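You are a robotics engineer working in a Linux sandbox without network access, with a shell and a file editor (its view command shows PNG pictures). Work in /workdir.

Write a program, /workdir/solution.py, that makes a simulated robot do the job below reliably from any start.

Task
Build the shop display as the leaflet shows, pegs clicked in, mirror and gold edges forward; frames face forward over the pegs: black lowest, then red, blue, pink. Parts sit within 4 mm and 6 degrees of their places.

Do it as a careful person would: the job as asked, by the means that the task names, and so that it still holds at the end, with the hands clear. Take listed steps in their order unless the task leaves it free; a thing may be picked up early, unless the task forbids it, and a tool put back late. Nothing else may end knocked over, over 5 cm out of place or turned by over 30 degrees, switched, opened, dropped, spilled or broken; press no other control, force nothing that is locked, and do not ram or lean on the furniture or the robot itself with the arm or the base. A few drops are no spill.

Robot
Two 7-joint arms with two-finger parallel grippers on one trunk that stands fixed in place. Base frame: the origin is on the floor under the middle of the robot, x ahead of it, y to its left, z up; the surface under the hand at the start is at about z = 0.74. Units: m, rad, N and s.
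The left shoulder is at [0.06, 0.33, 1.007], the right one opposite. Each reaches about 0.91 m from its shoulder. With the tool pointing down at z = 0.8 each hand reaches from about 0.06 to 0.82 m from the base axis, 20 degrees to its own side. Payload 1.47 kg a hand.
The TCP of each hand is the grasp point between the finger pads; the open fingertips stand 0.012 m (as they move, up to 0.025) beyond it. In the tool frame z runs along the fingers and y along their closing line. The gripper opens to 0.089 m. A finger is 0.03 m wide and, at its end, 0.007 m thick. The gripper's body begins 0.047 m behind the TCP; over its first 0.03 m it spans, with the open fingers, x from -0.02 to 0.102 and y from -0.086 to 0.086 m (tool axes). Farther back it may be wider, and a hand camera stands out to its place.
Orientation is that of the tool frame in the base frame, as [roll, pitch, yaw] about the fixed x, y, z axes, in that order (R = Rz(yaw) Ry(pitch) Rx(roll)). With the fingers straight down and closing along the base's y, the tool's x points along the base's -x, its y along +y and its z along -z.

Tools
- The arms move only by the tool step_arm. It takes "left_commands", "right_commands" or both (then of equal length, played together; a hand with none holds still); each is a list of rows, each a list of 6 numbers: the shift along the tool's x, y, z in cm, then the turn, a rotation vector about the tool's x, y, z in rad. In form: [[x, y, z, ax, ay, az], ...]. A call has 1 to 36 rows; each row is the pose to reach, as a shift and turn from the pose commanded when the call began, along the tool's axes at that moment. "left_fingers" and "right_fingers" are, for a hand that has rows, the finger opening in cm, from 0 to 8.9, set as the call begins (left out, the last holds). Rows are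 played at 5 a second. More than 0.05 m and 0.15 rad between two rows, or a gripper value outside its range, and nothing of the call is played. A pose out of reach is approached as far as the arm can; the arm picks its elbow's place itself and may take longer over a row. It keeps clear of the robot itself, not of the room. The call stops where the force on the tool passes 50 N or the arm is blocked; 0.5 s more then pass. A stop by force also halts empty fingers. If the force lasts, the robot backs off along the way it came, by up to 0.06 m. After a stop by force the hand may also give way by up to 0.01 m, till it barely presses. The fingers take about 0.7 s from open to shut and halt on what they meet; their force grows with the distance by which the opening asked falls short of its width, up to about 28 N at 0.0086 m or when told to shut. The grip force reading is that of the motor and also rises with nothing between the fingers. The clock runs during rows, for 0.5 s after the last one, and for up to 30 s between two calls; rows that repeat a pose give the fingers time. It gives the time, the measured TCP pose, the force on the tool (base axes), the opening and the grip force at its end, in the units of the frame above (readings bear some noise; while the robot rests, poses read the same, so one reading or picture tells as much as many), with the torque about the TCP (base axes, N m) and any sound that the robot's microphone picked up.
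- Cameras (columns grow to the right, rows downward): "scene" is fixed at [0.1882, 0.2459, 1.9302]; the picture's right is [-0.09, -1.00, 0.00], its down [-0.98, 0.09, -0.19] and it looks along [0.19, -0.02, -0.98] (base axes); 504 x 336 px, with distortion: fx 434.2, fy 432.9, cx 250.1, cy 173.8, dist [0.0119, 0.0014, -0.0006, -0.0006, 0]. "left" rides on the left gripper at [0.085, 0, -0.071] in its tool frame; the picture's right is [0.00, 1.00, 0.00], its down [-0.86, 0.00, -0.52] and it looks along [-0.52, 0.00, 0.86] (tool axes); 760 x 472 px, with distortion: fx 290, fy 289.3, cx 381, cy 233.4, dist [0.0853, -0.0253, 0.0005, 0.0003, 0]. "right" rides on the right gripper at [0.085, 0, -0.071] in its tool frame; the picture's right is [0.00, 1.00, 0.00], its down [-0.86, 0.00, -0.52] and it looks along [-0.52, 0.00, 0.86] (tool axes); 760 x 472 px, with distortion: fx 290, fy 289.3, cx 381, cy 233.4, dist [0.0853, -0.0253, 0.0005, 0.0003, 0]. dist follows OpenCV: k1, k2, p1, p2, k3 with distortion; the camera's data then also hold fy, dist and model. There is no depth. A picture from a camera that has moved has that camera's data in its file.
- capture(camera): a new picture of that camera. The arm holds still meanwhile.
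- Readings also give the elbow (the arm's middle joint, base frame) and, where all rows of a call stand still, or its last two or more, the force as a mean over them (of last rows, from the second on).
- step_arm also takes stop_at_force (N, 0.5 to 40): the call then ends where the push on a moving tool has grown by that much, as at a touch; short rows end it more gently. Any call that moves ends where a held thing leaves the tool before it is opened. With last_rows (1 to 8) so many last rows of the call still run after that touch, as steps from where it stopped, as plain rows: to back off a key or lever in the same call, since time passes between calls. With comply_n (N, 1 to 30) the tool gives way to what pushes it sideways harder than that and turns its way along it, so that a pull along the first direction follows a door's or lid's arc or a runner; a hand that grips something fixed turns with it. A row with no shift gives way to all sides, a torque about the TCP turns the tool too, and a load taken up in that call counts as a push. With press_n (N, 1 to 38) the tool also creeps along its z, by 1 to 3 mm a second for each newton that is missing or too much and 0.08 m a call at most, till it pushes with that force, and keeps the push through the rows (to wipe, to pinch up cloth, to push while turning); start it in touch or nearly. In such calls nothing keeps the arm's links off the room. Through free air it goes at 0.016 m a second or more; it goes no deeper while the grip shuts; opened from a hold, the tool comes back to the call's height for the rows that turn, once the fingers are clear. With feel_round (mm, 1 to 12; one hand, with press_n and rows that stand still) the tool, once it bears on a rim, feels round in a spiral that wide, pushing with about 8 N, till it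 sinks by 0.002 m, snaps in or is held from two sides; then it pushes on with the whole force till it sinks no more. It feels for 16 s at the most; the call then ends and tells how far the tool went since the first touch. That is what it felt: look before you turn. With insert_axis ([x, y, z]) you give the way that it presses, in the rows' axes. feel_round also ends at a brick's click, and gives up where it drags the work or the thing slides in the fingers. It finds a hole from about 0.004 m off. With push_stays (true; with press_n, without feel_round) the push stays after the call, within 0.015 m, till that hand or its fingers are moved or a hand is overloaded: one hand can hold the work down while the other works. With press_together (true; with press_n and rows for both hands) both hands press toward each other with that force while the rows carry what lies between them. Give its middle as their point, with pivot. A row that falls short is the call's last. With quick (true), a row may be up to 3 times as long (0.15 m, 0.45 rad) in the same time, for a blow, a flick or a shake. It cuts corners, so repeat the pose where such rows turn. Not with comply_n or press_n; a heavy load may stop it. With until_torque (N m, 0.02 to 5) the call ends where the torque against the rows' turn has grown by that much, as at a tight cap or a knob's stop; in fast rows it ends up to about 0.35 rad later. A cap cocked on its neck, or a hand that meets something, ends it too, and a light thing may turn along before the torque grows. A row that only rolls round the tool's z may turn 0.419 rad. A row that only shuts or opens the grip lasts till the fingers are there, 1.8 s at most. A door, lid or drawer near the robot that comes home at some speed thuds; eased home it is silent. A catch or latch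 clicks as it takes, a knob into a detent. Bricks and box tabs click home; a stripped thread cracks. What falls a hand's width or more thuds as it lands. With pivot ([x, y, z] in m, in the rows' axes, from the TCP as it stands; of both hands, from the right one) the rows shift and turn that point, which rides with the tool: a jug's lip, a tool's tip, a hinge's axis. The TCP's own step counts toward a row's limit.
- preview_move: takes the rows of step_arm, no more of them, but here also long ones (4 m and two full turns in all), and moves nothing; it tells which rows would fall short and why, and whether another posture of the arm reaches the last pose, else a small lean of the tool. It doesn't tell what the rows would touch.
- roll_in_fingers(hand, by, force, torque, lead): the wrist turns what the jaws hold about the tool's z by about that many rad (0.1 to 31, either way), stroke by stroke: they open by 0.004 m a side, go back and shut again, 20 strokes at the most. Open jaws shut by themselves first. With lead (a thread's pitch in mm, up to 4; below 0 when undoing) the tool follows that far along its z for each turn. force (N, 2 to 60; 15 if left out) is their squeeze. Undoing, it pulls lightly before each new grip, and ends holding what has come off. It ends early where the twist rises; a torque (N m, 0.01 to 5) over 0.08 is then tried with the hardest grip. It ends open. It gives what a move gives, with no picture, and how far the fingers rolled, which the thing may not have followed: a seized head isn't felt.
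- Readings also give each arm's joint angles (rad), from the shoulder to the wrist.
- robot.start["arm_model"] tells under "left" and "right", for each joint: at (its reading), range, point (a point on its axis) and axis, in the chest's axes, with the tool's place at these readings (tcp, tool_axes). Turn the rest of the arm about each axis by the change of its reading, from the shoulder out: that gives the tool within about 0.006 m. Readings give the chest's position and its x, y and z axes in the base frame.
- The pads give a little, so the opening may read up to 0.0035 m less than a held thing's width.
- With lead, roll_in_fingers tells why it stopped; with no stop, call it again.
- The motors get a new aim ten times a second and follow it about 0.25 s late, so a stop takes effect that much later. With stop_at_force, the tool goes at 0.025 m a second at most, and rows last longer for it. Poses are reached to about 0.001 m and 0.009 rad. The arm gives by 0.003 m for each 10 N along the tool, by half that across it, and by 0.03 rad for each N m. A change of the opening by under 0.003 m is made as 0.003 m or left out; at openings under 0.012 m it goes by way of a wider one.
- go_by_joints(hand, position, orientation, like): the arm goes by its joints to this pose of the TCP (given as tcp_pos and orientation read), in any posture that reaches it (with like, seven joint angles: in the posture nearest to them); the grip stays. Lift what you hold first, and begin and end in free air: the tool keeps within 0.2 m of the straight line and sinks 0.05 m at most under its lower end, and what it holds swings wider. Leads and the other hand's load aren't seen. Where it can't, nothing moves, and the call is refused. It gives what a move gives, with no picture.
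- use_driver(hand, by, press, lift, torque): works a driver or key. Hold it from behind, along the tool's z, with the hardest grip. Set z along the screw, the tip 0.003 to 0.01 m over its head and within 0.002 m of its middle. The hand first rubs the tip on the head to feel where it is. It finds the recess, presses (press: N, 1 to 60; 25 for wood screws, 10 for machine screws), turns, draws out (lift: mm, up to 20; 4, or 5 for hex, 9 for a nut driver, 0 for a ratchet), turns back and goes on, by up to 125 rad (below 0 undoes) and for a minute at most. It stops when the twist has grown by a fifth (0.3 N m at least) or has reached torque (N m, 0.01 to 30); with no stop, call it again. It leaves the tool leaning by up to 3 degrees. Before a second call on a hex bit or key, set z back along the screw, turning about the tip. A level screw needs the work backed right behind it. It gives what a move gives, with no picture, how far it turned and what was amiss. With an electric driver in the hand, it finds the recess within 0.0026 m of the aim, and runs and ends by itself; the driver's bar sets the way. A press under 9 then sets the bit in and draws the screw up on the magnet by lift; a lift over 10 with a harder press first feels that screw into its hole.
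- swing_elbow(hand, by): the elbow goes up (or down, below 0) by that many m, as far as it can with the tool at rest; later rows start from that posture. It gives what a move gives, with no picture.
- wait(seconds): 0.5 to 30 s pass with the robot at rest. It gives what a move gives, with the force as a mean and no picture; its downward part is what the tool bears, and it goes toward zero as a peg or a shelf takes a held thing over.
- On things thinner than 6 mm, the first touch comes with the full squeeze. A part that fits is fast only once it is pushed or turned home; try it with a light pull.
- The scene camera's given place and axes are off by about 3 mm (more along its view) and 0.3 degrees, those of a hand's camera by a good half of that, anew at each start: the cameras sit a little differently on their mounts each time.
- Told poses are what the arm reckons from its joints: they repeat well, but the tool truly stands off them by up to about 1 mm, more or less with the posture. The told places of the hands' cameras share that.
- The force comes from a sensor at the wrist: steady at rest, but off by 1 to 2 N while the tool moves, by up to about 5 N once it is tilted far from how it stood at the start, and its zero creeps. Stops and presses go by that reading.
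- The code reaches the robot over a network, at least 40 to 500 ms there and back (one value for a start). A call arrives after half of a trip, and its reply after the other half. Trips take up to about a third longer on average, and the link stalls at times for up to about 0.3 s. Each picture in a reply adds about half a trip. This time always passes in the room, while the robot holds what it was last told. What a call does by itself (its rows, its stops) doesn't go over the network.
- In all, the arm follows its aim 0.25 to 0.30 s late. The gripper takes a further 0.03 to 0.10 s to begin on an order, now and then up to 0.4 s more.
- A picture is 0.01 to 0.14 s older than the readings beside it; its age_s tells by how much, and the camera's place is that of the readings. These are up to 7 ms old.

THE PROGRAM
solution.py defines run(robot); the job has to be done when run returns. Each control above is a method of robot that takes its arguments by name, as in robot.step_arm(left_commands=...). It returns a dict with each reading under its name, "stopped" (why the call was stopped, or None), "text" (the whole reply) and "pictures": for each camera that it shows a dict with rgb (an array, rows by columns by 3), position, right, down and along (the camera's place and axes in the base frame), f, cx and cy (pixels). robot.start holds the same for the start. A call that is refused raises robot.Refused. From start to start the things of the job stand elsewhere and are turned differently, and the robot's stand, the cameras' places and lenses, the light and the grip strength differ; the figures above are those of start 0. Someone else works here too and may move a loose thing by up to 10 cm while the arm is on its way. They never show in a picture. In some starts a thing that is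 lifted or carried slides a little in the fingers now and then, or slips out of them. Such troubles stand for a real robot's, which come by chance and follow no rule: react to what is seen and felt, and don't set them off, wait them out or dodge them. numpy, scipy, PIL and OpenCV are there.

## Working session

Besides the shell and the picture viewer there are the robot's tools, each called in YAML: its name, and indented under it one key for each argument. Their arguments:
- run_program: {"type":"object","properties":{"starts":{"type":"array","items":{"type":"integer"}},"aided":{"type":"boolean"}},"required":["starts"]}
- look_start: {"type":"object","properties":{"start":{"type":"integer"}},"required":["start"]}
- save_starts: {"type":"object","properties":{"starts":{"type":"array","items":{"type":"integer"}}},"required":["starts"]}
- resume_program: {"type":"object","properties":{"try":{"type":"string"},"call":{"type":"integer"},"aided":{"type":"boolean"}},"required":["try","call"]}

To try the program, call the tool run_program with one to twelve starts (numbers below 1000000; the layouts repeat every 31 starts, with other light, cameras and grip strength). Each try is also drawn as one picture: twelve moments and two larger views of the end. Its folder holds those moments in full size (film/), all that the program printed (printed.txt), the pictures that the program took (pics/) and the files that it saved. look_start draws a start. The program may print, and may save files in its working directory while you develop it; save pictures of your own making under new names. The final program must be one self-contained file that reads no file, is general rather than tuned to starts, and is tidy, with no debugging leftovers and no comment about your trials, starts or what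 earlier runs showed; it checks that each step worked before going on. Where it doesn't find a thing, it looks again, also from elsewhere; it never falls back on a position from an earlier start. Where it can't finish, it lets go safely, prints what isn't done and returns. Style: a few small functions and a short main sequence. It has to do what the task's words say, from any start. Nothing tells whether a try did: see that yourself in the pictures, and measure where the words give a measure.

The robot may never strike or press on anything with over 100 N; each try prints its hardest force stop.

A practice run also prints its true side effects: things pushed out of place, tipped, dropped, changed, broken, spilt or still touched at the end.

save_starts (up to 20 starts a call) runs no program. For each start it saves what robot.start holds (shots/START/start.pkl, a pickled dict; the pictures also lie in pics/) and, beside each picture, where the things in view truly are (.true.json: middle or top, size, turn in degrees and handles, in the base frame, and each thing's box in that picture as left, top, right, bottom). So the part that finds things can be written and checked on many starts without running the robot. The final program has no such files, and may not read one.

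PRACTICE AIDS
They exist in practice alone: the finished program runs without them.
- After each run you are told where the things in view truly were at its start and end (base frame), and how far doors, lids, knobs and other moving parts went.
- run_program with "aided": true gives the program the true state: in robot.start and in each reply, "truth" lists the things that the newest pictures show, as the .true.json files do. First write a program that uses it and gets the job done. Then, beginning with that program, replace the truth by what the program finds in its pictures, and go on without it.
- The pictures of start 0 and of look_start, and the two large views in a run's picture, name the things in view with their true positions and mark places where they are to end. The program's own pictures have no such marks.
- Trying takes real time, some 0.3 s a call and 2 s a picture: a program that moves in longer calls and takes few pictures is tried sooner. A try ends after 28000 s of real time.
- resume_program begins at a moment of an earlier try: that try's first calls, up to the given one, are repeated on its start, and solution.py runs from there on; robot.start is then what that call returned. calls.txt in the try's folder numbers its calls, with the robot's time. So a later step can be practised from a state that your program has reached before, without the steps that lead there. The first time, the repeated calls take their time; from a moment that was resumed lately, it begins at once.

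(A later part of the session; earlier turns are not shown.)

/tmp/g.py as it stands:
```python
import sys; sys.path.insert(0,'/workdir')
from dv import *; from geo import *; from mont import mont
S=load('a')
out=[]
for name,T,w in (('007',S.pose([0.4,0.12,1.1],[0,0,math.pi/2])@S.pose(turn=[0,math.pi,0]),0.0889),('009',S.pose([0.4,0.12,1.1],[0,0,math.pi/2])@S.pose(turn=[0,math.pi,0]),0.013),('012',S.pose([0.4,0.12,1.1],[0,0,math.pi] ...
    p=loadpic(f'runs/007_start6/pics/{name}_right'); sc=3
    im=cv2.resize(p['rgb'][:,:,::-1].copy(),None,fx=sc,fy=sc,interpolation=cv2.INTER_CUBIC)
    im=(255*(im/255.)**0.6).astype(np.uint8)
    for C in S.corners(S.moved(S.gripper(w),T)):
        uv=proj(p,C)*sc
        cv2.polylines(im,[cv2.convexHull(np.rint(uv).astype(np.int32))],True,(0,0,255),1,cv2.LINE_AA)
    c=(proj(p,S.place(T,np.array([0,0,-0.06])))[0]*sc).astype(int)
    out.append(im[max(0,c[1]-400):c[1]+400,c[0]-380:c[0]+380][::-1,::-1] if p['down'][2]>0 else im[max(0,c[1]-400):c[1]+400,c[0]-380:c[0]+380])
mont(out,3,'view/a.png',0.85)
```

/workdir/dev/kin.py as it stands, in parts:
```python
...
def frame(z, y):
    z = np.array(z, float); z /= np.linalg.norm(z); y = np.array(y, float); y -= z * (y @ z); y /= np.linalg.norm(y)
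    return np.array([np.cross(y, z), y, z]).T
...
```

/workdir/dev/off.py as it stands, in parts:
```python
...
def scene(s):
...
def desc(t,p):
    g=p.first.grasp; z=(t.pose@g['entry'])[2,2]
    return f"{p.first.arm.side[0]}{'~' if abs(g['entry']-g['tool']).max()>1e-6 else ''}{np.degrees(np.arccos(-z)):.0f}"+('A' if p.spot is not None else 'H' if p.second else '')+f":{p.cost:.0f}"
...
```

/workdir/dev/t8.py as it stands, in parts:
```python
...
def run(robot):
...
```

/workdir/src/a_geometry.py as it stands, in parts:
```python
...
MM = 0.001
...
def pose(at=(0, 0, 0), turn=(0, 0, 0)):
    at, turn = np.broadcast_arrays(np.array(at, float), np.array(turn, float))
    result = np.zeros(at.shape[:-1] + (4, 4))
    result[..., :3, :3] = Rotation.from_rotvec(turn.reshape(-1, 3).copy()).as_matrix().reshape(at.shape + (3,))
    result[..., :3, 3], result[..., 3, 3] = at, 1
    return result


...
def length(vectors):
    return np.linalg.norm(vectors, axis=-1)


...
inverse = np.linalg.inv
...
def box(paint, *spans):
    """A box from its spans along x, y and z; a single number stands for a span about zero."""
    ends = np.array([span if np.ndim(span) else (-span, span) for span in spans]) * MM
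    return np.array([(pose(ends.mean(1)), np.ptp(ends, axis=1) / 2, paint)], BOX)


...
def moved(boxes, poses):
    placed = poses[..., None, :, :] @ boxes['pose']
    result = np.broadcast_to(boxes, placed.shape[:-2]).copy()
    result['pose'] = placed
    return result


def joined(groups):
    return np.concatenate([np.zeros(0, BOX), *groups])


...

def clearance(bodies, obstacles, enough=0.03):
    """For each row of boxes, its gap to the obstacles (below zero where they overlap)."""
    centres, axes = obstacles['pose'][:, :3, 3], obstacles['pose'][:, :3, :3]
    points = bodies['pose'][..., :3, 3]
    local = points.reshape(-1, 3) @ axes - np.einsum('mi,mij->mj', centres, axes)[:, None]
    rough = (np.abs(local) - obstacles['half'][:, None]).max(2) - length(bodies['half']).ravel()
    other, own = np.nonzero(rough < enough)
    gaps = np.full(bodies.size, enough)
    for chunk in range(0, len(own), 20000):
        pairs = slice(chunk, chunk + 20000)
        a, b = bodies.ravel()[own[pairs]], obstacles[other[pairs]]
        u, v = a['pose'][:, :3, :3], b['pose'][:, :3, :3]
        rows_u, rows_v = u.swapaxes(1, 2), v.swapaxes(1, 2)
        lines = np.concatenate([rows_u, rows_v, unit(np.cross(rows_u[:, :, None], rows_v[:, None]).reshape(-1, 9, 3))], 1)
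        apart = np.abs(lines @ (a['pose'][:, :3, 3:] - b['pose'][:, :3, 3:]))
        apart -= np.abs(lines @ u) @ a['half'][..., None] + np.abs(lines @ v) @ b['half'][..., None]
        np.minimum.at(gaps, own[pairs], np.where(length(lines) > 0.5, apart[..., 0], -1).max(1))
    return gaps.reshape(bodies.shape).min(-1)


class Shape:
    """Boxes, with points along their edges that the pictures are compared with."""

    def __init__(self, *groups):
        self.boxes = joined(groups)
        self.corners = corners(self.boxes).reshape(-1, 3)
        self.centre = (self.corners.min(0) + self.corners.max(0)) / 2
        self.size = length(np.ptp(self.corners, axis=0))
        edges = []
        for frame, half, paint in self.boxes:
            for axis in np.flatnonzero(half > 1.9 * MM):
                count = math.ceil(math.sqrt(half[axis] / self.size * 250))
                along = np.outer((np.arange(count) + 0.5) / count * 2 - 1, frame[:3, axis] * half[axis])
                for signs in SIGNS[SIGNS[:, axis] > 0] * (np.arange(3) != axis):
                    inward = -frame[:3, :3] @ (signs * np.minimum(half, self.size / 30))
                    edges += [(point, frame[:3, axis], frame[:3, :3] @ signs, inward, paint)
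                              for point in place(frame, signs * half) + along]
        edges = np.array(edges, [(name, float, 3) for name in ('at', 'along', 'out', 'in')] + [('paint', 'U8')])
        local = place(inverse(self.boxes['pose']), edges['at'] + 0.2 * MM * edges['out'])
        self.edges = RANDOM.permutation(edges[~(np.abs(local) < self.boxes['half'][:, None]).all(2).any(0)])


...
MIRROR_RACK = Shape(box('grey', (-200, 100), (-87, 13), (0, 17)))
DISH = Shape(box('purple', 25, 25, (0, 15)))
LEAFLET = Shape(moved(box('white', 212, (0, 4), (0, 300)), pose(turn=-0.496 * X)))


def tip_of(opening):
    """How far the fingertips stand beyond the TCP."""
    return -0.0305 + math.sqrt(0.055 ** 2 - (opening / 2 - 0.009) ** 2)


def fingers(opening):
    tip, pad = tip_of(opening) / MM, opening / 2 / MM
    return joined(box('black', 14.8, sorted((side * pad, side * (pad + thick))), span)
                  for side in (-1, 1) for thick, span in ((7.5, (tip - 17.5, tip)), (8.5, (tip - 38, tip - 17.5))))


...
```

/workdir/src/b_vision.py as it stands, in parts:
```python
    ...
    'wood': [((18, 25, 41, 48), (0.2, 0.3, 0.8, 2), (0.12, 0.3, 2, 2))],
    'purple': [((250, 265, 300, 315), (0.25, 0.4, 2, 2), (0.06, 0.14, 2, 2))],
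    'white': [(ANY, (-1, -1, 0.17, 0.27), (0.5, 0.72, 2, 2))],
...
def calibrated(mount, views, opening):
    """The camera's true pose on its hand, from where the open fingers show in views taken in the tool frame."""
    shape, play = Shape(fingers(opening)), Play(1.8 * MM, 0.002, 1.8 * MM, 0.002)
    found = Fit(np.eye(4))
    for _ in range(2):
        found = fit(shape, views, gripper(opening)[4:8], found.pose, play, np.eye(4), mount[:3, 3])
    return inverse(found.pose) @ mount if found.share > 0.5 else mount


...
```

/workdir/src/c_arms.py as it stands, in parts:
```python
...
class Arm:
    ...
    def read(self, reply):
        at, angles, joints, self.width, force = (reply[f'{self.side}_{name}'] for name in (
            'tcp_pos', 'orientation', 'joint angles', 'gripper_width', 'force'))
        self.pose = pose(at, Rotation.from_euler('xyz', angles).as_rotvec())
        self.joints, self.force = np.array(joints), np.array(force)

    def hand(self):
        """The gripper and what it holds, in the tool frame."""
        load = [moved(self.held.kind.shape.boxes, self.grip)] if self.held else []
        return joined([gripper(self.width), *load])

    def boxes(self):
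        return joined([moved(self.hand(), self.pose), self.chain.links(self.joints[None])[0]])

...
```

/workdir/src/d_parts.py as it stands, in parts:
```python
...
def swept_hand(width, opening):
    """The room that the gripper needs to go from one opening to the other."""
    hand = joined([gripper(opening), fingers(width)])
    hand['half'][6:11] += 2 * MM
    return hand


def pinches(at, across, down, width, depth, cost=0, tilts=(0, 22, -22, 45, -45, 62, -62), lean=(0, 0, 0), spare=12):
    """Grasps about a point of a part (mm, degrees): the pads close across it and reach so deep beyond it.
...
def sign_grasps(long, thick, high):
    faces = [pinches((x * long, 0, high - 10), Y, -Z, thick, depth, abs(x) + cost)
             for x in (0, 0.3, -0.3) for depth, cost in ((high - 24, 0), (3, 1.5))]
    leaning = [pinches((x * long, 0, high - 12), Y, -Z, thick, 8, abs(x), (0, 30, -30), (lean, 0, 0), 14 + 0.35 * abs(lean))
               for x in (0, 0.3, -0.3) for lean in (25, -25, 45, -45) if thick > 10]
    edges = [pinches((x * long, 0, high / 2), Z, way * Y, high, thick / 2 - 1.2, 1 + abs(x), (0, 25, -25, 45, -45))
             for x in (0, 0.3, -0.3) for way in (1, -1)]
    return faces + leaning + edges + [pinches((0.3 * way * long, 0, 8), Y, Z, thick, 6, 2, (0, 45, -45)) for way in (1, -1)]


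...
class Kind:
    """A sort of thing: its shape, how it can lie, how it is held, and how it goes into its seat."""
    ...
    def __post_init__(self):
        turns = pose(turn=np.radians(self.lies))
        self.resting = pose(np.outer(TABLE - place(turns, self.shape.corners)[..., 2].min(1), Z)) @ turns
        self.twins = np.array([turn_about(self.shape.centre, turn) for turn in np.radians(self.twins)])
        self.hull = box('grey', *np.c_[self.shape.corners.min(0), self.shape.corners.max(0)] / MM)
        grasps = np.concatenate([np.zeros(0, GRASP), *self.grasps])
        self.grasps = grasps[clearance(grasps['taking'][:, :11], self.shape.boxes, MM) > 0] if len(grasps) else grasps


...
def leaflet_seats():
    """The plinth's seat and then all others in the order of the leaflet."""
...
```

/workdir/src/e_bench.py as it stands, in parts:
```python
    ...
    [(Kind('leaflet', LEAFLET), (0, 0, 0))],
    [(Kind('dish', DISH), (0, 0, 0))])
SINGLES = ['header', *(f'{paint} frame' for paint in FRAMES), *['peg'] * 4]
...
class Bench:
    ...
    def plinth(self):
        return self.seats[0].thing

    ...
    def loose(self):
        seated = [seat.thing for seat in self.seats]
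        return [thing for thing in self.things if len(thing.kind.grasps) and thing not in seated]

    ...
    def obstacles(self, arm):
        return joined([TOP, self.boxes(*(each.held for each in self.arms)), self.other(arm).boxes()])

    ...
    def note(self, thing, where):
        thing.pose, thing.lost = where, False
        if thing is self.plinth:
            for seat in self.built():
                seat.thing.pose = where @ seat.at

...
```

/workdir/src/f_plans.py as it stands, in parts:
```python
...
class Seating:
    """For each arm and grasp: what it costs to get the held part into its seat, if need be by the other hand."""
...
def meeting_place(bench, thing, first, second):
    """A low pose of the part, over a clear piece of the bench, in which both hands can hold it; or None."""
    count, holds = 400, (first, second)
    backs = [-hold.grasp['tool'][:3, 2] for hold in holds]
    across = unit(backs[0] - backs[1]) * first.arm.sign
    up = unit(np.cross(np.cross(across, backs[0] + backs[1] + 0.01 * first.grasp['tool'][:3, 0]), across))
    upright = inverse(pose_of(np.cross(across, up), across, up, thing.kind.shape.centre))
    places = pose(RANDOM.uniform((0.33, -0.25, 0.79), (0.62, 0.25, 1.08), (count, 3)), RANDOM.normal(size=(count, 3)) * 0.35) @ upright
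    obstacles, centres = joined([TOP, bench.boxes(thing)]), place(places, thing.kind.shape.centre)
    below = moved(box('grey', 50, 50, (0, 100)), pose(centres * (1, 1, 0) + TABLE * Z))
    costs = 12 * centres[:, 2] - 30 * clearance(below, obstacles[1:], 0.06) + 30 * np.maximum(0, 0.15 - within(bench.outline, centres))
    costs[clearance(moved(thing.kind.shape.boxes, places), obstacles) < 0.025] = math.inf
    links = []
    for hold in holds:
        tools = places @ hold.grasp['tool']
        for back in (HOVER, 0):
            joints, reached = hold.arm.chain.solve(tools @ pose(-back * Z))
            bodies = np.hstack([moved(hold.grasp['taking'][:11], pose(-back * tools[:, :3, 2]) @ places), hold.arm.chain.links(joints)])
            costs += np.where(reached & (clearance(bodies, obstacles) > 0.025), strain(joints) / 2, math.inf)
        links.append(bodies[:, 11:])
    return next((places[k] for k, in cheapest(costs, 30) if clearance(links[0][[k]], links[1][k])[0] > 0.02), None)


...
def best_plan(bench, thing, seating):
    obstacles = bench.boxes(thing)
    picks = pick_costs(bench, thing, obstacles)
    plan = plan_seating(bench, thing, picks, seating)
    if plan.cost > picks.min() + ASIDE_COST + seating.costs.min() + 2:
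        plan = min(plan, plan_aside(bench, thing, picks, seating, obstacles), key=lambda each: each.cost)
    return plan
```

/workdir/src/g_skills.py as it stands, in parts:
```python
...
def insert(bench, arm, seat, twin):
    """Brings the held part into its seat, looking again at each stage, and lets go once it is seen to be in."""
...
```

View /workdir/view/a.png

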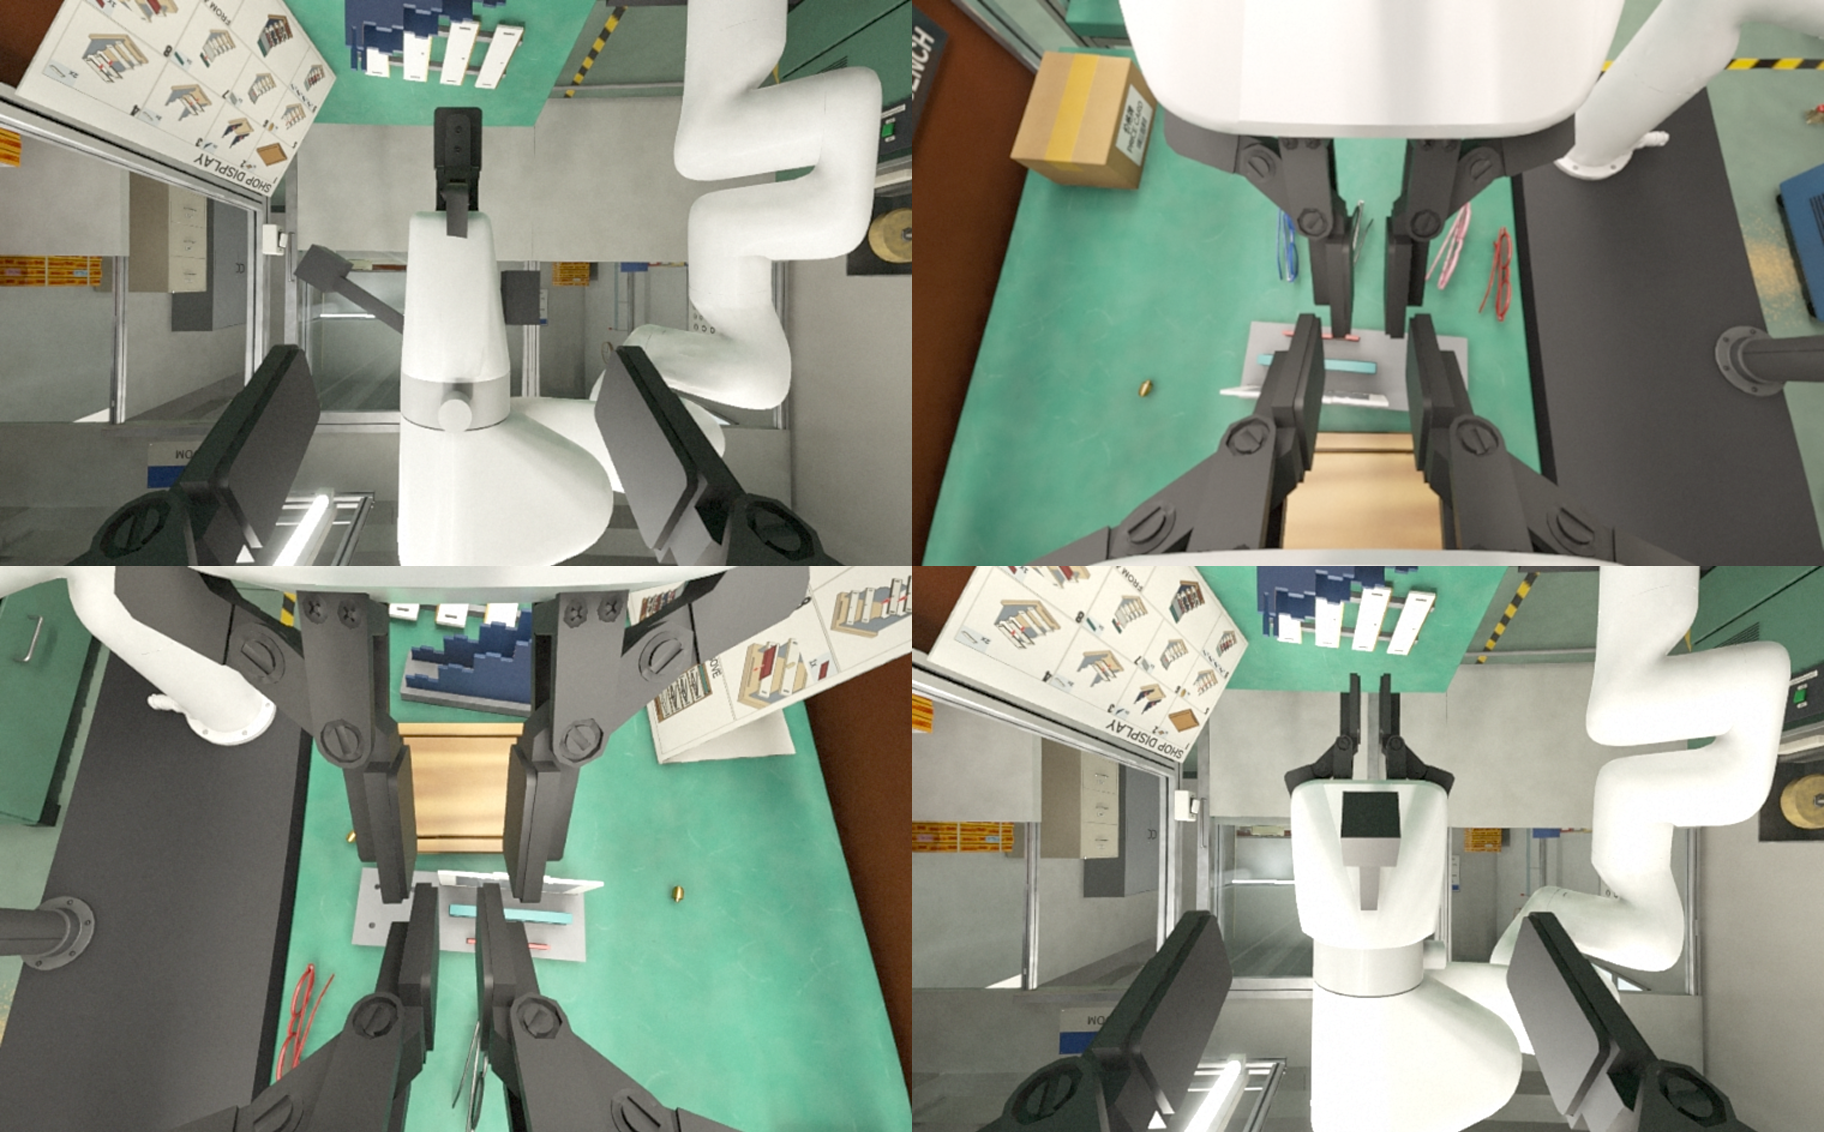

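```bash
cd /workdir && python - <<'E'
import re
def sub(f,a,b,n=1):
    s=open(f).read(); assert s.count(a)>=1,(f,a); open(f,'w').write(s.replace(a,b) if n==0 else s.replace(a,b,n))
f='src/a_geometry.py'; s=open(f).read()
i=s.index('def fingers(opening):')
s=s[:i]+'''def fingers(opening, pieces=((14.8, 7.5, 17.5, 0), (14.8, 8.5, 38, 17.5))):
    """Pairs of boxes, each so wide, so thick from the pad outward, and from so far to so far behind the tip."""
    tip, pad = tip_of(opening) / MM, opening / 2 / MM
    return joined(box('black', wide, sorted((side * pad, side * (pad + thick))), (tip - far, tip - near))
                  for wide, thick, far, near in pieces for side in (-1, 1))


def gripper(opening):
    """Fingers, knuckles, body and camera in the tool frame."""
    knuckles = (7.5, 55 - 0.11 * opening / MM, 107, 62)
    return joined([fingers(opening, ((14.8, 7.5, 38, 0), (10, 15, 38, 12), (15, 21, 52, 38), (15, 33, 72, 52), knuckles)),
                   box('white', (-22, 28), 52, (-85, -47)), box('white', (-55, 38), 48, (-160, -85)),
                   box('black', (28, 105), 17, (-110, -58))])
'''
s=s.replace("DISH = Shape(box('purple', 25, 25, (0, 15)))\n","DISH = Shape(box('purple', 25, 25, (0, 15)))\nCARTON = Shape(box('card', 80, 55, (0, 90)))\n")
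open(f,'w').write(s)
sub('src/b_vision.py',"    'purple':","    'card': [((18, 25, 56, 66), (0.25, 0.36, 2, 2), (0.12, 0.24, 2, 2))],\n    'purple':")
sub('src/b_vision.py',"gripper(opening)[4:8]","gripper(opening)[4:10]")
sub('src/e_bench.py',"    [(Kind('dish', DISH), (0, 0, 0))])","    [(Kind('carton', CARTON), (0, 0, 0))],\n    [(Kind('dish', DISH), (0, 0, 0))])")
sub('src/d_parts.py',"""    hand = joined([gripper(opening), fingers(width)])
    hand['half'][6:11] += 2 * MM
    return hand""","""    hand = joined([gripper(opening), gripper(width)[:2]])
    hand['half'][6:-2] += 2 * MM
    return hand""")
sub('src/d_parts.py',"grasps['taking'][:, :11]","grasps['taking'][:, :-2]")
sub('src/f_plans.py',"hold.grasp['taking'][:11]","hold.grasp['taking']")
sub('src/f_plans.py',"links.append(bodies[:, 11:])","links.append(bodies[:, -9:])")
E
OMP_NUM_THREADS=1 python /tmp/g.py; (OMP_NUM_THREADS=1 python /tmp/s.py $(seq 0 2 30) > /tmp/s0.txt 2>&1 &  OMP_NUM_THREADS=1 python /tmp/s.py $(seq 1 2 30) > /tmp/s1.txt 2>&1; wait); sort -n /tmp/s0.txt /tmp/s1.txt
```

```text
 0 | header LOST 6s
 1 6s
 2 6s
 3 | peg 3/154 6s
 4 | red frame LOST | peg LOST | peg LOST 7s
 5 | peg 2/167 7s
 6 | dish LOST | red frame LOST | pink frame 803/86 | peg LOST | peg LOST 8s
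 7 | peg 2/22 8s
 8 9s
 9 | plinth 5/0 | header 5/1 | peg 4/153 9s
10 | plinth 5/0 | peg LOST 9s
11 | black frame LOST 9s
12 9s
13 | plinth 5/0 | side panel 4/0 | side panel 4/0 | peg 5/63 9s
14 9s
15 | shelf 78/0 | peg 4/0 9s
16 9s
17 | header 4/0 | peg 3/16 9s
18 | peg 5/0 8s
19 | peg 3/15 9s
20 | black frame LOST 9s
21 | dish LOST | red frame LOST | peg LOST 9s
22 | red frame LOST | pink frame 5/0 | peg LOST | peg LOST 9s
23 | peg LOST 9s
24 | shelf 79/0 | red frame LOST 9s
25 9s
26 9s
27 | peg 3/24 8s
28 | red frame LOST | peg LOST 9s
29 | shelf 77/0 | red frame LOST | peg LOST | peg LOST | peg LOST 9s
30 9s
```

View /workdir/view/a.png

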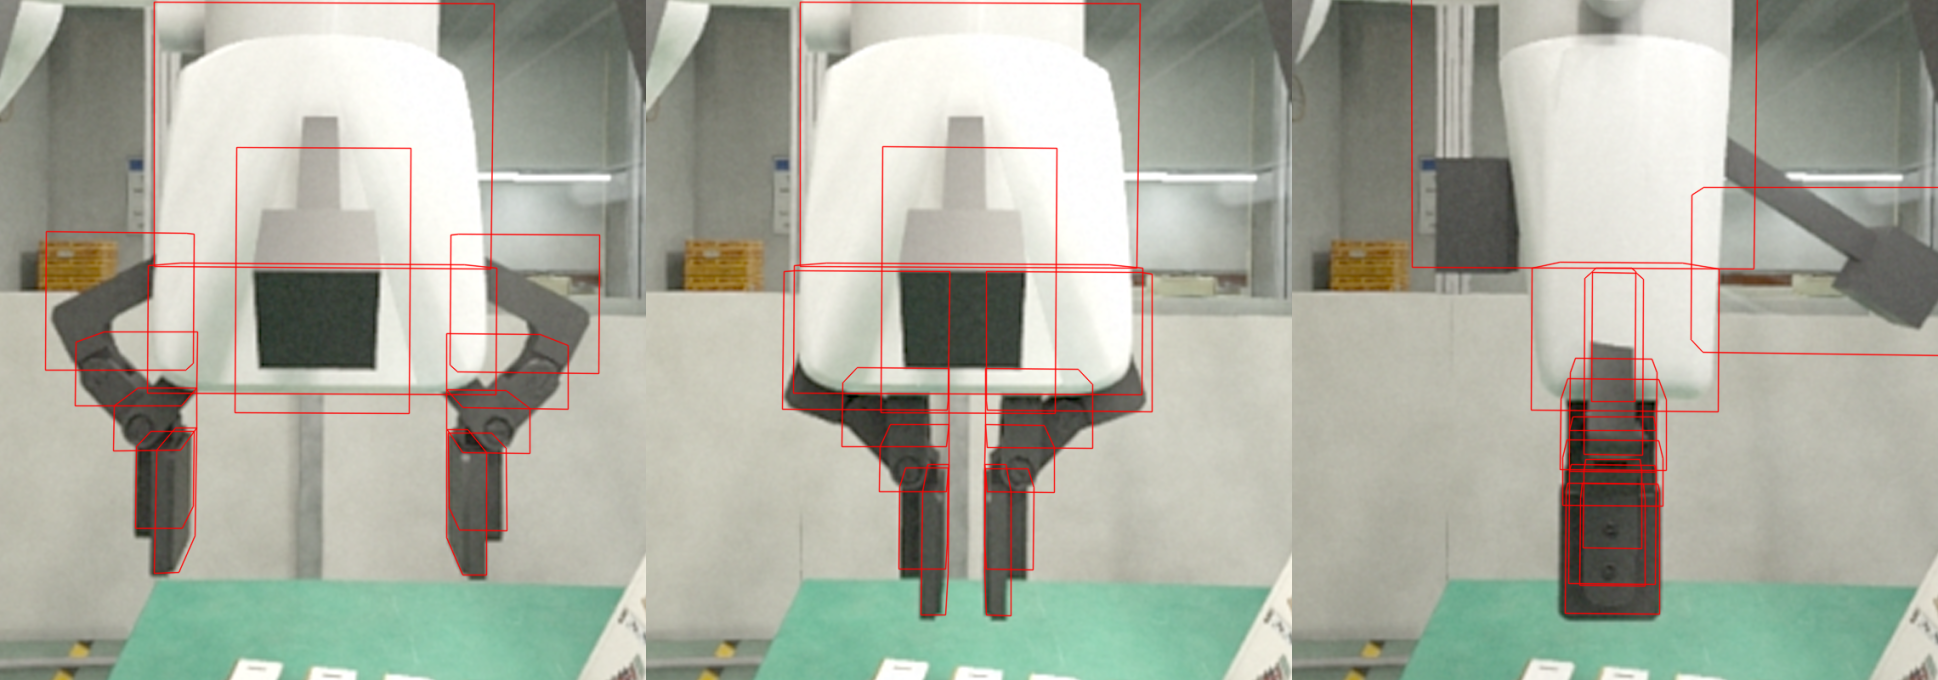

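```bash
cd /workdir && sed -i "s/box('white', (-55, 38), 48, (-160, -85))/box('white', (-55, 38), 50, (-160, -85))/" src/a_geometry.py && cat > /tmp/p.py <<'E'
import sys; sys.path.insert(0,'/workdir'); sys.path.insert(0,'/workdir/dev')
sys.argv=['x']; from off import *
for k,kind in S.KINDS.items(): print(k,len(kind.grasps))
import cProfile,pstats
B=scene(1)
def go():
    for seat in B.seats[1:]:
        C=sorted([t for t in B.loose() if t.kind is seat.kind],key=lambda t:(t.lost,t.pose[0,3])); t=C[0]
        st=S.Seating(B,seat,B.boxes(*C)); p=S.best_plan(B,t,st)
        print(seat.kind.name,desc(t,p) if p.first else None,np.isfinite(st.direct).sum(1),st.direct.min(1))
        seat.thing=t; B.note(B.plinth,B.plinth.pose)
cProfile.run('go()','/tmp/prof'); pstats.Stats('/tmp/prof').sort_stats('cumtime').print_stats(14)
E
OMP_NUM_THREADS=1 python /tmp/p.py | cut -c1-150
```

```text
plinth 0
side panel 93
shelf 232
peg 94
mirror 54
header 208
name plate 154
black frame 115
red frame 115
blue frame 115
pink frame 115
side panel l22:0 [40 38] [0.15 0.  ]
side panel l22:0 [27 29] [0.15 0.15]
shelf l0:0 [120 106] [0. 0.]
shelf l0:0 [120 100] [0. 0.]
shelf l0:0 [116  80] [0. 0.]
shelf l0:0 [128  76] [0. 0.]
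peg l0H:10 [8 8] [1. 1.]
peg r0A:16 [8 8] [1. 1.]
peg r0H:9 [8 8] [1. 1.]
peg r0A:14 [8 8] [1. 1.]
mirror l0:1 [39 24] [0.   0.15]
header l0:2 [142 102] [0.33 0.45]
name plate None [0 0] [inf inf]
black frame r50:-0 [80 66] [-0.16 -0.16]
red frame l50:-0 [82 66] [-0.16 -0.16]
blue frame r50:-0 [82 56] [-0.16 -0.16]
pink frame None [0 0] [inf inf]
Mon Dec 28 09:27:51 2026    /tmp/prof

         1323791 function calls (1323715 primitive calls) in 57.256 seconds

   Ordered by: cumulative time
   List reduced from 254 to 14 due to restriction <14>

   ncalls  tottime  percall  cumtime  percall filename:lineno(function)
        1    0.000    0.000   57.256   57.256 {built-in method builtins.exec}
        1    0.000    0.000   57.256   57.256 <string>:1(<module>)
        1    0.001    0.001   57.256   57.256 /tmp/p.py:6(go)
      628   24.521    0.039   46.754    0.074 /workdir/src/a_geometry.py:118(clearance)
       42    0.220    0.005   46.635    1.110 /workdir/src/f_plans.py:36(hold_costs)
       17    0.000    0.000   43.456    2.556 /workdir/src/f_plans.py:148(best_plan)
        4    0.004    0.001   37.493    9.373 /workdir/src/f_plans.py:122(plan_aside)
    11180   18.770    0.002   18.770    0.002 {method 'reduce' of 'numpy.ufunc' objects}
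     5301    0.020    0.000   17.158    0.003 {method 'max' of 'numpy.ndarray' objects}
       17    0.060    0.004   13.771    0.810 /workdir/src/f_plans.py:64(__init__)
      168    1.240    0.007    9.513    0.057 /workdir/src/c_arms.py:35(solve)
     4120    2.451    0.001    5.955    0.001 /workdir/src/c_arms.py:27(forward)
       17    0.000    0.000    3.419    0.201 /workdir/src/f_plans.py:144(pick_costs)
```

```bash
cd /workdir && cat > sub.py <<'E'
def sub(f,a,b):
    f='/workdir/src/'+f if '/' not in f else f
    s=open(f).read(); assert s.count(a)==1,(f,s.count(a),a); open(f,'w').write(s.replace(a,b))
def between(f,a,b,new):
    f='/workdir/src/'+f if '/' not in f else f
    s=open(f).read(); assert s.count(a)==1,(f,s.count(a),a); i=s.index(a); j=s.index(b,i+1) if b else len(s); open(f,'w').write(s[:i]+new+s[j:])
E
python - <<'E'
from sub import *
between('a_geometry.py','def clearance(','class Shape','''def separation(a, b):
    """For pairs of boxes: the widest gap between them along any of their axes, or across two of them."""
    u, v = (np.ascontiguousarray(boxes['pose'][:, :3].transpose(2, 1, 0), 'f4') for boxes in (a, b))
    crossed = np.cross(u[:3, None], v[None, :3], axis=2).reshape(9, 3, -1)
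    lines = np.concatenate([u[:3], v[:3], crossed])
    spans = np.concatenate([u[:3] * a['half'].T[:, None], v[:3] * b['half'].T[:, None], u[3:] - v[3:]], dtype='f4')
    along, sizes = np.abs(np.einsum('lin,sin->sln', lines, spans)), np.linalg.norm(lines, axis=1)
    return ((along[6] - along[:6].sum(0) - 1e-7) / (sizes + 1e-6)).max(0)


def clearance(bodies, obstacles, enough=0.03):
    """For each row of boxes, its gap to the obstacles (below zero where they overlap)."""
    flat, gaps = bodies.ravel(), np.full(bodies.size, enough)
    points, radii = flat['pose'][:, :, 3].T.astype('f4', order='C'), length(flat['half']).astype('f4')
    near = [np.flatnonzero((np.abs(to_local @ points) - half).max(0) < radii + enough) for to_local, half in
            zip(inverse(obstacles['pose'])[:, :3].astype('f4'), obstacles['half'][..., None].astype('f4'))]
    own, other = np.concatenate([np.zeros(0, int), *near]), np.repeat(np.arange(len(near)), [len(each) for each in near])
    for first in range(0, len(own), 2000):
        pairs = slice(first, first + 2000)
        np.minimum.at(gaps, own[pairs], separation(flat[own[pairs]], obstacles[other[pairs]]))
    return gaps.reshape(bodies.shape).min(-1)


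''')
sub('d_parts.py',"""    faces = [pinches((x * long, 0, high - 10), Y, -Z, thick, depth, abs(x) + cost)
             for x in (0, 0.3, -0.3) for depth, cost in ((high - 24, 0), (3, 1.5))]""","""    faces = [pinches((x * long, 0, high - below), Y, -Z, thick, depth, abs(x) + cost)
             for x in (0, 0.3, -0.3) for below, depth, cost in ((10, high - 24, 0), (4, 3, 1.5))]""")
E
OMP_NUM_THREADS=1 python /tmp/p.py | cut -c1-150 | tail -36; cat > /tmp/q.py <<'E'
import sys; sys.path.insert(0,'/workdir'); sys.path.insert(0,'/workdir/dev')
sys.argv=['x']; from off import *
seats=S.leaflet_seats(); seat=seats[-1]
obs=[(s.kind.name,S.moved(s.kind.shape.boxes,s.at)) for s in seats[:-1]]
for g in seat.kind.grasps:
    if g['at'][0]>0.05:
        h=S.moved(g['leaving'],seat.at); r=[]
        for n,b in obs:
            c=S.clearance(h[:,None],b,0.006)
            if c.min()<0.003: r.append((n,[(int(k),round(c[k]*1000,1)) for k in np.flatnonzero(c<0.003)]))
        print(np.degrees(np.arccos(-g['tool'][2,2])).round(),g['tool'][:3,3]*1000,g['tool'][2,0].round(1),r)
E
OMP_NUM_THREADS=1 python /tmp/q.py | sed 's/np.float64//g'
```

```text
shelf l0:0 [128  76] [0. 0.]
peg l0H:10 [8 8] [1. 1.]
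peg l0A:16 [8 8] [1. 1.]
peg r0H:9 [8 8] [1. 1.]
peg r0A:14 [8 8] [1. 1.]
mirror l0:1 [39 24] [0.   0.15]
header l0:2 [142 102] [0.33 0.45]
name plate r0:5 [28 28] [3.28 3.28]
black frame r50:-0 [80 66] [-0.16 -0.16]
red frame l50:-0 [82 66] [-0.16 -0.16]
blue frame r50:-0 [82 56] [-0.16 -0.16]
pink frame None [0 0] [inf inf]
Mon Dec 28 09:28:40 2026    /tmp/prof

         2744599 function calls (2744523 primitive calls) in 17.836 seconds

   Ordered by: cumulative time
   List reduced from 258 to 14 due to restriction <14>

   ncalls  tottime  percall  cumtime  percall filename:lineno(function)
        1    0.000    0.000   17.837   17.837 {built-in method builtins.exec}
        1    0.000    0.000   17.836   17.836 <string>:1(<module>)
        1    0.001    0.001   17.836   17.836 /tmp/p.py:6(go)
       42    0.187    0.004   13.571    0.323 /workdir/src/f_plans.py:36(hold_costs)
       17    0.000    0.000   11.896    0.700 /workdir/src/f_plans.py:148(best_plan)
      172    1.329    0.008   10.222    0.059 /workdir/src/c_arms.py:35(solve)
        4    0.005    0.001    8.925    2.231 /workdir/src/f_plans.py:122(plan_aside)
      658    2.293    0.003    6.579    0.010 /workdir/src/a_geometry.py:128(clearance)
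     4218    2.589    0.001    6.414    0.002 /workdir/src/c_arms.py:27(forward)
       17    0.055    0.003    5.911    0.348 /workdir/src/f_plans.py:64(__init__)
    10560    3.968    0.000    3.968    0.000 {built-in method numpy._core._multiarray_umath.c_einsum}
    12654    0.059    0.000    3.452    0.000 /workdir/src/c_arms.py:32(<genexpr>)
     2124    0.866    0.000    2.529    0.001 /workdir/src/a_geometry.py:118(separation)


50.0 [46.65  4.   41.23] 0.8 [('mirror', [(6, (-7.1)), (8, (-26.6)), (10, (-14.8)), (11, (-12.8))]), ('header', [(8, (0.1)), (10, (-17.1)), (11, (-16.7))])]
50.0 [61.35  4.   41.23] 0.8 [('mirror', [(7, (-7.0)), (9, (-7.5)), (10, (-13.5))])]
50.0 [61.35  4.   41.23] -0.8 [('mirror', [(6, (-7.0)), (8, (-7.5)), (10, (-9.6))])]
65.0 [61.46  4.   37.94] 0.9 [('mirror', [(7, (-7.0)), (9, (-0.3)), (10, (-0.4))])]
65.0 [61.46  4.   37.94] -0.9 [('mirror', [(6, (-7.0)), (8, (-0.3)), (10, (2.1))])]
76.0 [60.82  4.   34.48] 1.0 [('side panel', [(5, (-2.0))]), ('mirror', [(7, (-7.0))])]
76.0 [60.82  4.   34.48] -1.0 [('side panel', [(4, (-2.0))]), ('mirror', [(6, (-7.0))])]
```

```bash
cd /workdir && grep -n -i "frame" dev/t5.py dev/t6.py dev/t7.py | cut -c1-220 | head -30; grep -n -A16 "def side_grasp\|def frame_" dev/t5.py dev/t6.py | cut -c1-200 | head -70
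```

```text
dev/t5.py:27:    R = frame(z, y)
dev/t5.py:70:def frames(b):
dev/t5.py:71:    t = min(find(b, 'frame'), key=lambda t: abs(t['centre'][0] - 0.52)); A = b.right
dev/t5.py:75:        p = pick(A, c, R, 0.016, 0.05, 'frame', 0.04)
dev/t5.py:76:        mv(A, p + UP * 0.04, R); look(A, 'frame'); mv(A, p + UP * 0.001, R, step=0.015); grip(A, 0.04); mv(A, p + UP * 0.07, R)
dev/t5.py:77:        t = min((x for x in look(A, 'frame')['truth'] if 'frame' in x['name']), key=lambda x: np.linalg.norm(np.array(x['centre']) - t['centre']))
dev/t5.py:130:    for t in find(b, 'peg') + find(b, 'header') + find(b, 'frame')[:3]:
dev/t5.py:138:    far = lambda: max(find(b, 'frame'), key=lambda t: t['centre'][0])
dev/t5.py:139:    {1: plinth_drag, 6: frames, 9: peg, 11: peg, 2: build, 25: build, 17: plate, 15: shelf_drag,
dev/t5.py:141:     3: lambda b: lean(b, b.right, far(), 'frame', math.radians(40), 0.016, 0.765),
dev/t6.py:28:    R = frame(z, y)
dev/t6.py:73:def frames(b, grasps):
dev/t6.py:74:    t = min(find(b, 'frame'), key=lambda t: abs(t['centre'][0] - 0.5) + abs(t['yaw'] + 90) * 0.002); A = b.right
dev/t6.py:79:        near = lambda r: min((x for x in r['truth'] if 'frame' in x['name']), key=lambda x: np.linalg.norm(np.array(x['centre']) - t['centre']))
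dev/t6.py:159:     4: lambda: frames(b, [side, side, side]), 14: lambda: frames(b, [top, top2, top]), 18: lambda: frames(b, [deep, deep, (0.045, 0.001, r(75), 0.022, 0.016)]),
dev/t6.py:160:     19: lambda: frames(b, [(-0.04, 0.006, r(-65), 0.028, 0.028), (0.05, 0.001, r(55), 0.028, 0.016), side]),
dev/t7.py:28:    R = frame(z, y)
dev/t7.py:74:    S = [t for t in find(b, 'shelf') if reach(t, 0.33) < 0.63]; F = [t for t in find(b, 'frame') if reach(t, -0.33) < 0.63]; P = [t for t in find(b, 'side') if reach(t, 0.33) < 0.63]
```

```bash
cd /workdir && sed -n 1,100p dev/t6.py | cut -c1-230; sed -n 150,165p dev/t6.py | cut -c1-250; cat runs/010_start4/printed.txt | cut -c1-250 | head -20
```

```text
LOG = open('log.txt', 'w')
def log(*a): print(*a, file=LOG, flush=True)
np.set_printoptions(precision=4, suppress=True, linewidth=160)
def tipz(w):
    s = (w / 2 - 0.009) / 0.055
    return -0.03 + 0.055 * math.sqrt(1 - s * s)
def jump(A, p, R):
    c = Chain(A.bot.robot.start, A.side)
    q, e = c.solve(np.array([p], float), np.array([R]), [Q0])
    r = A.bot.call('go_by_joints', hand=A.side, position=list(map(float, p)), orientation=list(map(float, Rot.from_matrix(R).as_euler('xyz'))), like=list(map(float, q[0])))
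    A.ap, A.aR = np.array(p, float), R
    log('jump', A.p - p, A.side, np.round(q[0], 2), e, notes(r))
def mv(A, p, R=None, tag='', **kw):
    r = A.move(p, R, **kw)
    log(tag, A.side, f"t={r['clock']:.1f}", 'err', np.round((A.p - p) * 1000, 1), 'rot', np.round(Rot.from_matrix(A.R @ (A.aR if R is None else R).T).as_rotvec() * 1000), 'F', A.force, 'w', A.width, [n[:90] for n in notes(r)])
    return r
def grip(A, w, n=3):
    r = A.grip(w, n); log('grip', A.side, w, A.width, r[A.side + '_gripper_force'], A.force, notes(r))
def look(A, name=None):
    r = A.bot.call('capture', camera=A.side)
    log('look', A.side, A.p, [(t['centre'], t['yaw'], t['tilt']) for t in r['truth'] if name and name in t['name']])
    return r
def find(b, name): return [t for t in b.T if name in t['name']]
def axes(t):
    a = math.radians(t['yaw']); return np.array(t['centre']), np.array([math.cos(a), math.sin(a), 0]), np.array([-math.sin(a), math.cos(a), 0])
UP = np.array([0, 0, 1.0])
def tool(z, y, cam):
    R = frame(z, y)
    return R if R[:, 0] @ cam > 0 else R @ rz(math.pi)
def both(b, pl, pr):
    Rl, Rr = rz(0.2) @ DOWN, rz(-0.1) @ DOWN
    a, c = b.left.rows(pl, Rl), b.right.rows(pr, Rr)
    n = max(len(a), len(c)); a += [a[-1]] * (n - len(a)); c += [c[-1]] * (n - len(c))
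    r = b.call('step_arm', left_commands=a, right_commands=c); log('survey', notes(r))
    b.left.sync(); b.right.sync()
def survey(b):
    for x, yl, yr in [(0.56, 0.2, -0.32), (0.56, 0.55, -0.02), (0.44, 0.68, 0.1), (0.44, 0.36, -0.17)]:
        both(b, [x, yl, 1.1], [x, yr, 1.1]); b.left.look(); b.right.look()
    both(b, [0.35, 0.5, 1.12], [0.35, -0.4, 1.12])
def over(A, p, R, fingers=None):
    s = np.array([0.06, 0.33 if A.side == 'left' else -0.33]); d = p[:2] - s
    jump(A, [*(s + d * min(1, 0.58 / np.linalg.norm(d))), 1.05], R)
def pick(A, tip, R, w, opening, name, back=0.05):
    p = tip - R[:, 2] * tipz(w)
    over(A, p, R); mv(A, p - R[:, 2] * (back + 0.06), R, fingers=opening); look(A, name)
    mv(A, p - R[:, 2] * back, R); look(A, name); mv(A, p, R, 'at', step=0.015); grip(A, 0.0); look(A, name)
    return p

def feel(A, p, **kw):
    t = A.bot.last['clock']; r = A.step([[0.0] * 6] * 5, **kw); log('feel', kw, round(r['clock'] - t, 1), np.round((A.p - p) * 1000, 1), A.force, [n[:110] for n in notes(r)])
def settle(A, p, R):
    for k in range(3):
        e = p - A.p; mv(A, A.ap + e, Rot.from_matrix(R @ A.R.T).as_matrix() @ A.aR, 'fix'); log('   ->', np.round((A.p - p) * 1000, 1), np.round(Rot.from_matrix(A.R @ R.T).as_rotvec() * 1000))
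def pressdrag(b, name, at, force, tilt, w, dist):
    A = b.left; t = max(find(b, name), key=lambda t: t['centre'][0]); c, a, n = axes(t); tip = c + n * at + UP * t['size'][2] / 2
    out = np.array([tip[0] - 0.06, tip[1] - 0.33, 0]); out /= np.linalg.norm(out)
    R = tool(out * math.sin(tilt) - UP * math.cos(tilt), np.cross(UP, out), -out)
    p = tip - R[:, 2] * tipz(w) + UP * 0.015 * math.sin(tilt) + out * 0.015 * math.cos(tilt) * (tilt > 0)
    over(A, p, R); mv(A, p + UP * 0.06, R, fingers=w); look(A, name); mv(A, p + UP * 0.006, R); mv(A, p - UP * 0.006, R, 'touch', step=0.002, stop_at_force=3); look(A, name)
    for f in force:
        if tilt:
            q = A.ap * [1, 1, 0] + UP * (p[2] - f * 0.0002); mv(A, q, R, 'load'); mv(A, q - n * dist, R, 'drag', step=0.004)
        else:
            r = A.step(A.rows(A.ap - n * dist, R, 0.004), press_n=f); log('drag', f, A.p - p, A.force, notes(r))
        look(A, name)
    mv(A, A.p + UP * 0.06, R); look(A, name)
def hook(b, tilt, dist):
    A = b.left; c, a, n = axes(find(b, 'plinth')[0]); w = 0.07
    R = tool(n * math.sin(tilt) - UP * math.cos(tilt), a, -n); p = c + n * 0.145 + UP * 0.005 - R[:, 2] * tipz(w)
    over(A, p, R); mv(A, p + UP * 0.06 - n * 0.02, R, fingers=w); look(A, 'plinth'); mv(A, p, R, 'hook', step=0.02); look(A, 'plinth')
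    for k in range(1, 5): mv(A, p - n * dist * k / 4, R, 'pull', step=0.006); look(A, 'plinth')
    mv(A, A.ap + UP * 0.06 + n * 0.005, R); look(A, 'plinth')
def frames(b, grasps):
    t = min(find(b, 'frame'), key=lambda t: abs(t['centre'][0] - 0.5) + abs(t['yaw'] + 90) * 0.002); A = b.right
    for u, v, tilt, h, w in grasps:
        c, a, n = axes(t); c = c + a * u + n * v; c[2] = 0.74 + h
        R = tool(-UP * math.cos(tilt) - a * math.sin(tilt), n, -a if not tilt else UP)
        log('GRASP', u, v, tilt, h, t['centre'], t['yaw'])
        near = lambda r: min((x for x in r['truth'] if 'frame' in x['name']), key=lambda x: np.linalg.norm(np.array(x['centre']) - t['centre']))
        def see(tag):
            x = near(A.bot.call('capture', camera='right')); log(tag, np.round(R.T @ (np.array(x['centre']) - A.p) * 1000, 1), x['centre'], x['yaw'], x['tilt']); return x
        p = c - R[:, 2] * tipz(w)
        over(A, p, R); mv(A, p + UP * 0.08, R, fingers=w + 0.012); mv(A, p + UP * 0.03, R); mv(A, p, R, step=0.01); see('open'); grip(A, 0); see('shut')
        mv(A, p + UP * 0.06, R); see('up'); mv(A, p + UP * 0.001, R, step=0.015); grip(A, A.width + 0.012); see('let'); mv(A, p + UP * 0.07, R); t = see('end')
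        mv(A, [*p[:2], 1.02], R)
def peg(b, how):
    L, A = b.left, b.right
    t = min(find(b, 'peg'), key=lambda t: t['centre'][1]); c, a, n = axes(t)
    R = tool(-UP, n, a); c[2] = 0.742
    p = pick(A, c - a * 0.0155, R, 0.013, 0.03, 'peg', 0.03); mv(A, [*p[:2], 1.05], R)
    m = np.array([0.42, 0.0, 1.05]); RR = tool([0, 1, -1], [1, 0, 0], UP); RL = tool([0, -1, -1], [1, 0, 0], -UP)
    jump(A, m - RR[:, 2] * (tipz(0.013) - 0.0045) - RR[:, 0] * 0.015, RR)
    jump(L, m - RL[:, 2] * 0.09, RL); mv(L, m - RL[:, 2] * 0.05, RL, fingers=0.025); look(L, 'peg')
    mv(L, m - RL[:, 2] * (tipz(0.013) + 0.002), RL, 'take', step=0.008); grip(L, 0); grip(A, 0.03)
    mv(L, m - RL[:, 2] * 0.06, RL); look(L, 'peg')
    s = sorted(find(b, 'shelf'), key=lambda t: t['centre'][0])[1]; c, a, n = axes(s); h = c - n * 0.011; h[2] = 0.757
    R = rz(1.2) @ DOWN; over(L, h, R); mv(L, h + UP * 0.06, R); mv(L, h + UP * (tipz(0.013) + 0.018), R); look(L, 'peg')
    mv(L, h + UP * 0.025, R, 'down', step=0.002, stop_at_force=10); look(L, 'peg')
    if how == 0:
        for f in (15, 25, 38): feel(L, h, press_n=f); feel(L, h, press_n=f); look(L, 'peg')
    insert(L, np.array([m[0], m[1], p[2] - z0 + m[2] + 0.044]), tool(-UP, ax, ay), 'header', 0.016, 0.024, mode)
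    jump(L, *cam_pose(m - UP * 0.05, 0.3, 1.0)); look(L)
def run(robot):
    b = Bot(robot); b.T = robot.start['truth']; s = int(os.getcwd().split('start')[-1]) % 31
    survey(b); r = math.radians
    side = (0.040, 0.001, r(65), 0.028, 0.016); top = (0.0345, -0.003, 0, 0.041, 0.005); top2 = (-0.0345, -0.003, 0, 0.041, 0.005); deep = (0.045, 0.001, 0, 0.02, 0.016)
    {0: lambda: peg(b, 0), 5: lambda: peg(b, 1), 28: lambda: peg(b, 2),
     8: lambda: pressdrag(b, 'plinth', -0.04, (6, 12, 20), 0, 0.06, 0.02), 12: lambda: pressdrag(b, 'plinth', 0.0, (10, 25), 0, 0.089, 0.03), 13: lambda: hook(b, r(28), 0.08),
     16: lambda: pressdrag(b, 'shelf', 0, (5, 10), r(35), 0.04, 0.015), 20: lambda: pressdrag(b, 'shelf', 0, (5, 15), r(25), 0.04, 0.012),
     4: lambda: frames(b, [side, side, side]), 14: lambda: frames(b, [top, top2, top]), 18: lambda: frames(b, [deep, deep, (0.045, 0.001, r(75), 0.022, 0.016)]),
     19: lambda: frames(b, [(-0.04, 0.006, r(-65), 0.028, 0.028), (0.05, 0.001, r(55), 0.028, 0.016), side]),
     21: lambda: build(b, 0), 30: lambda: build(b, 1), 29: lambda: None, 6: lambda: build(b, 2, True)}.get(s, lambda: None)()
```

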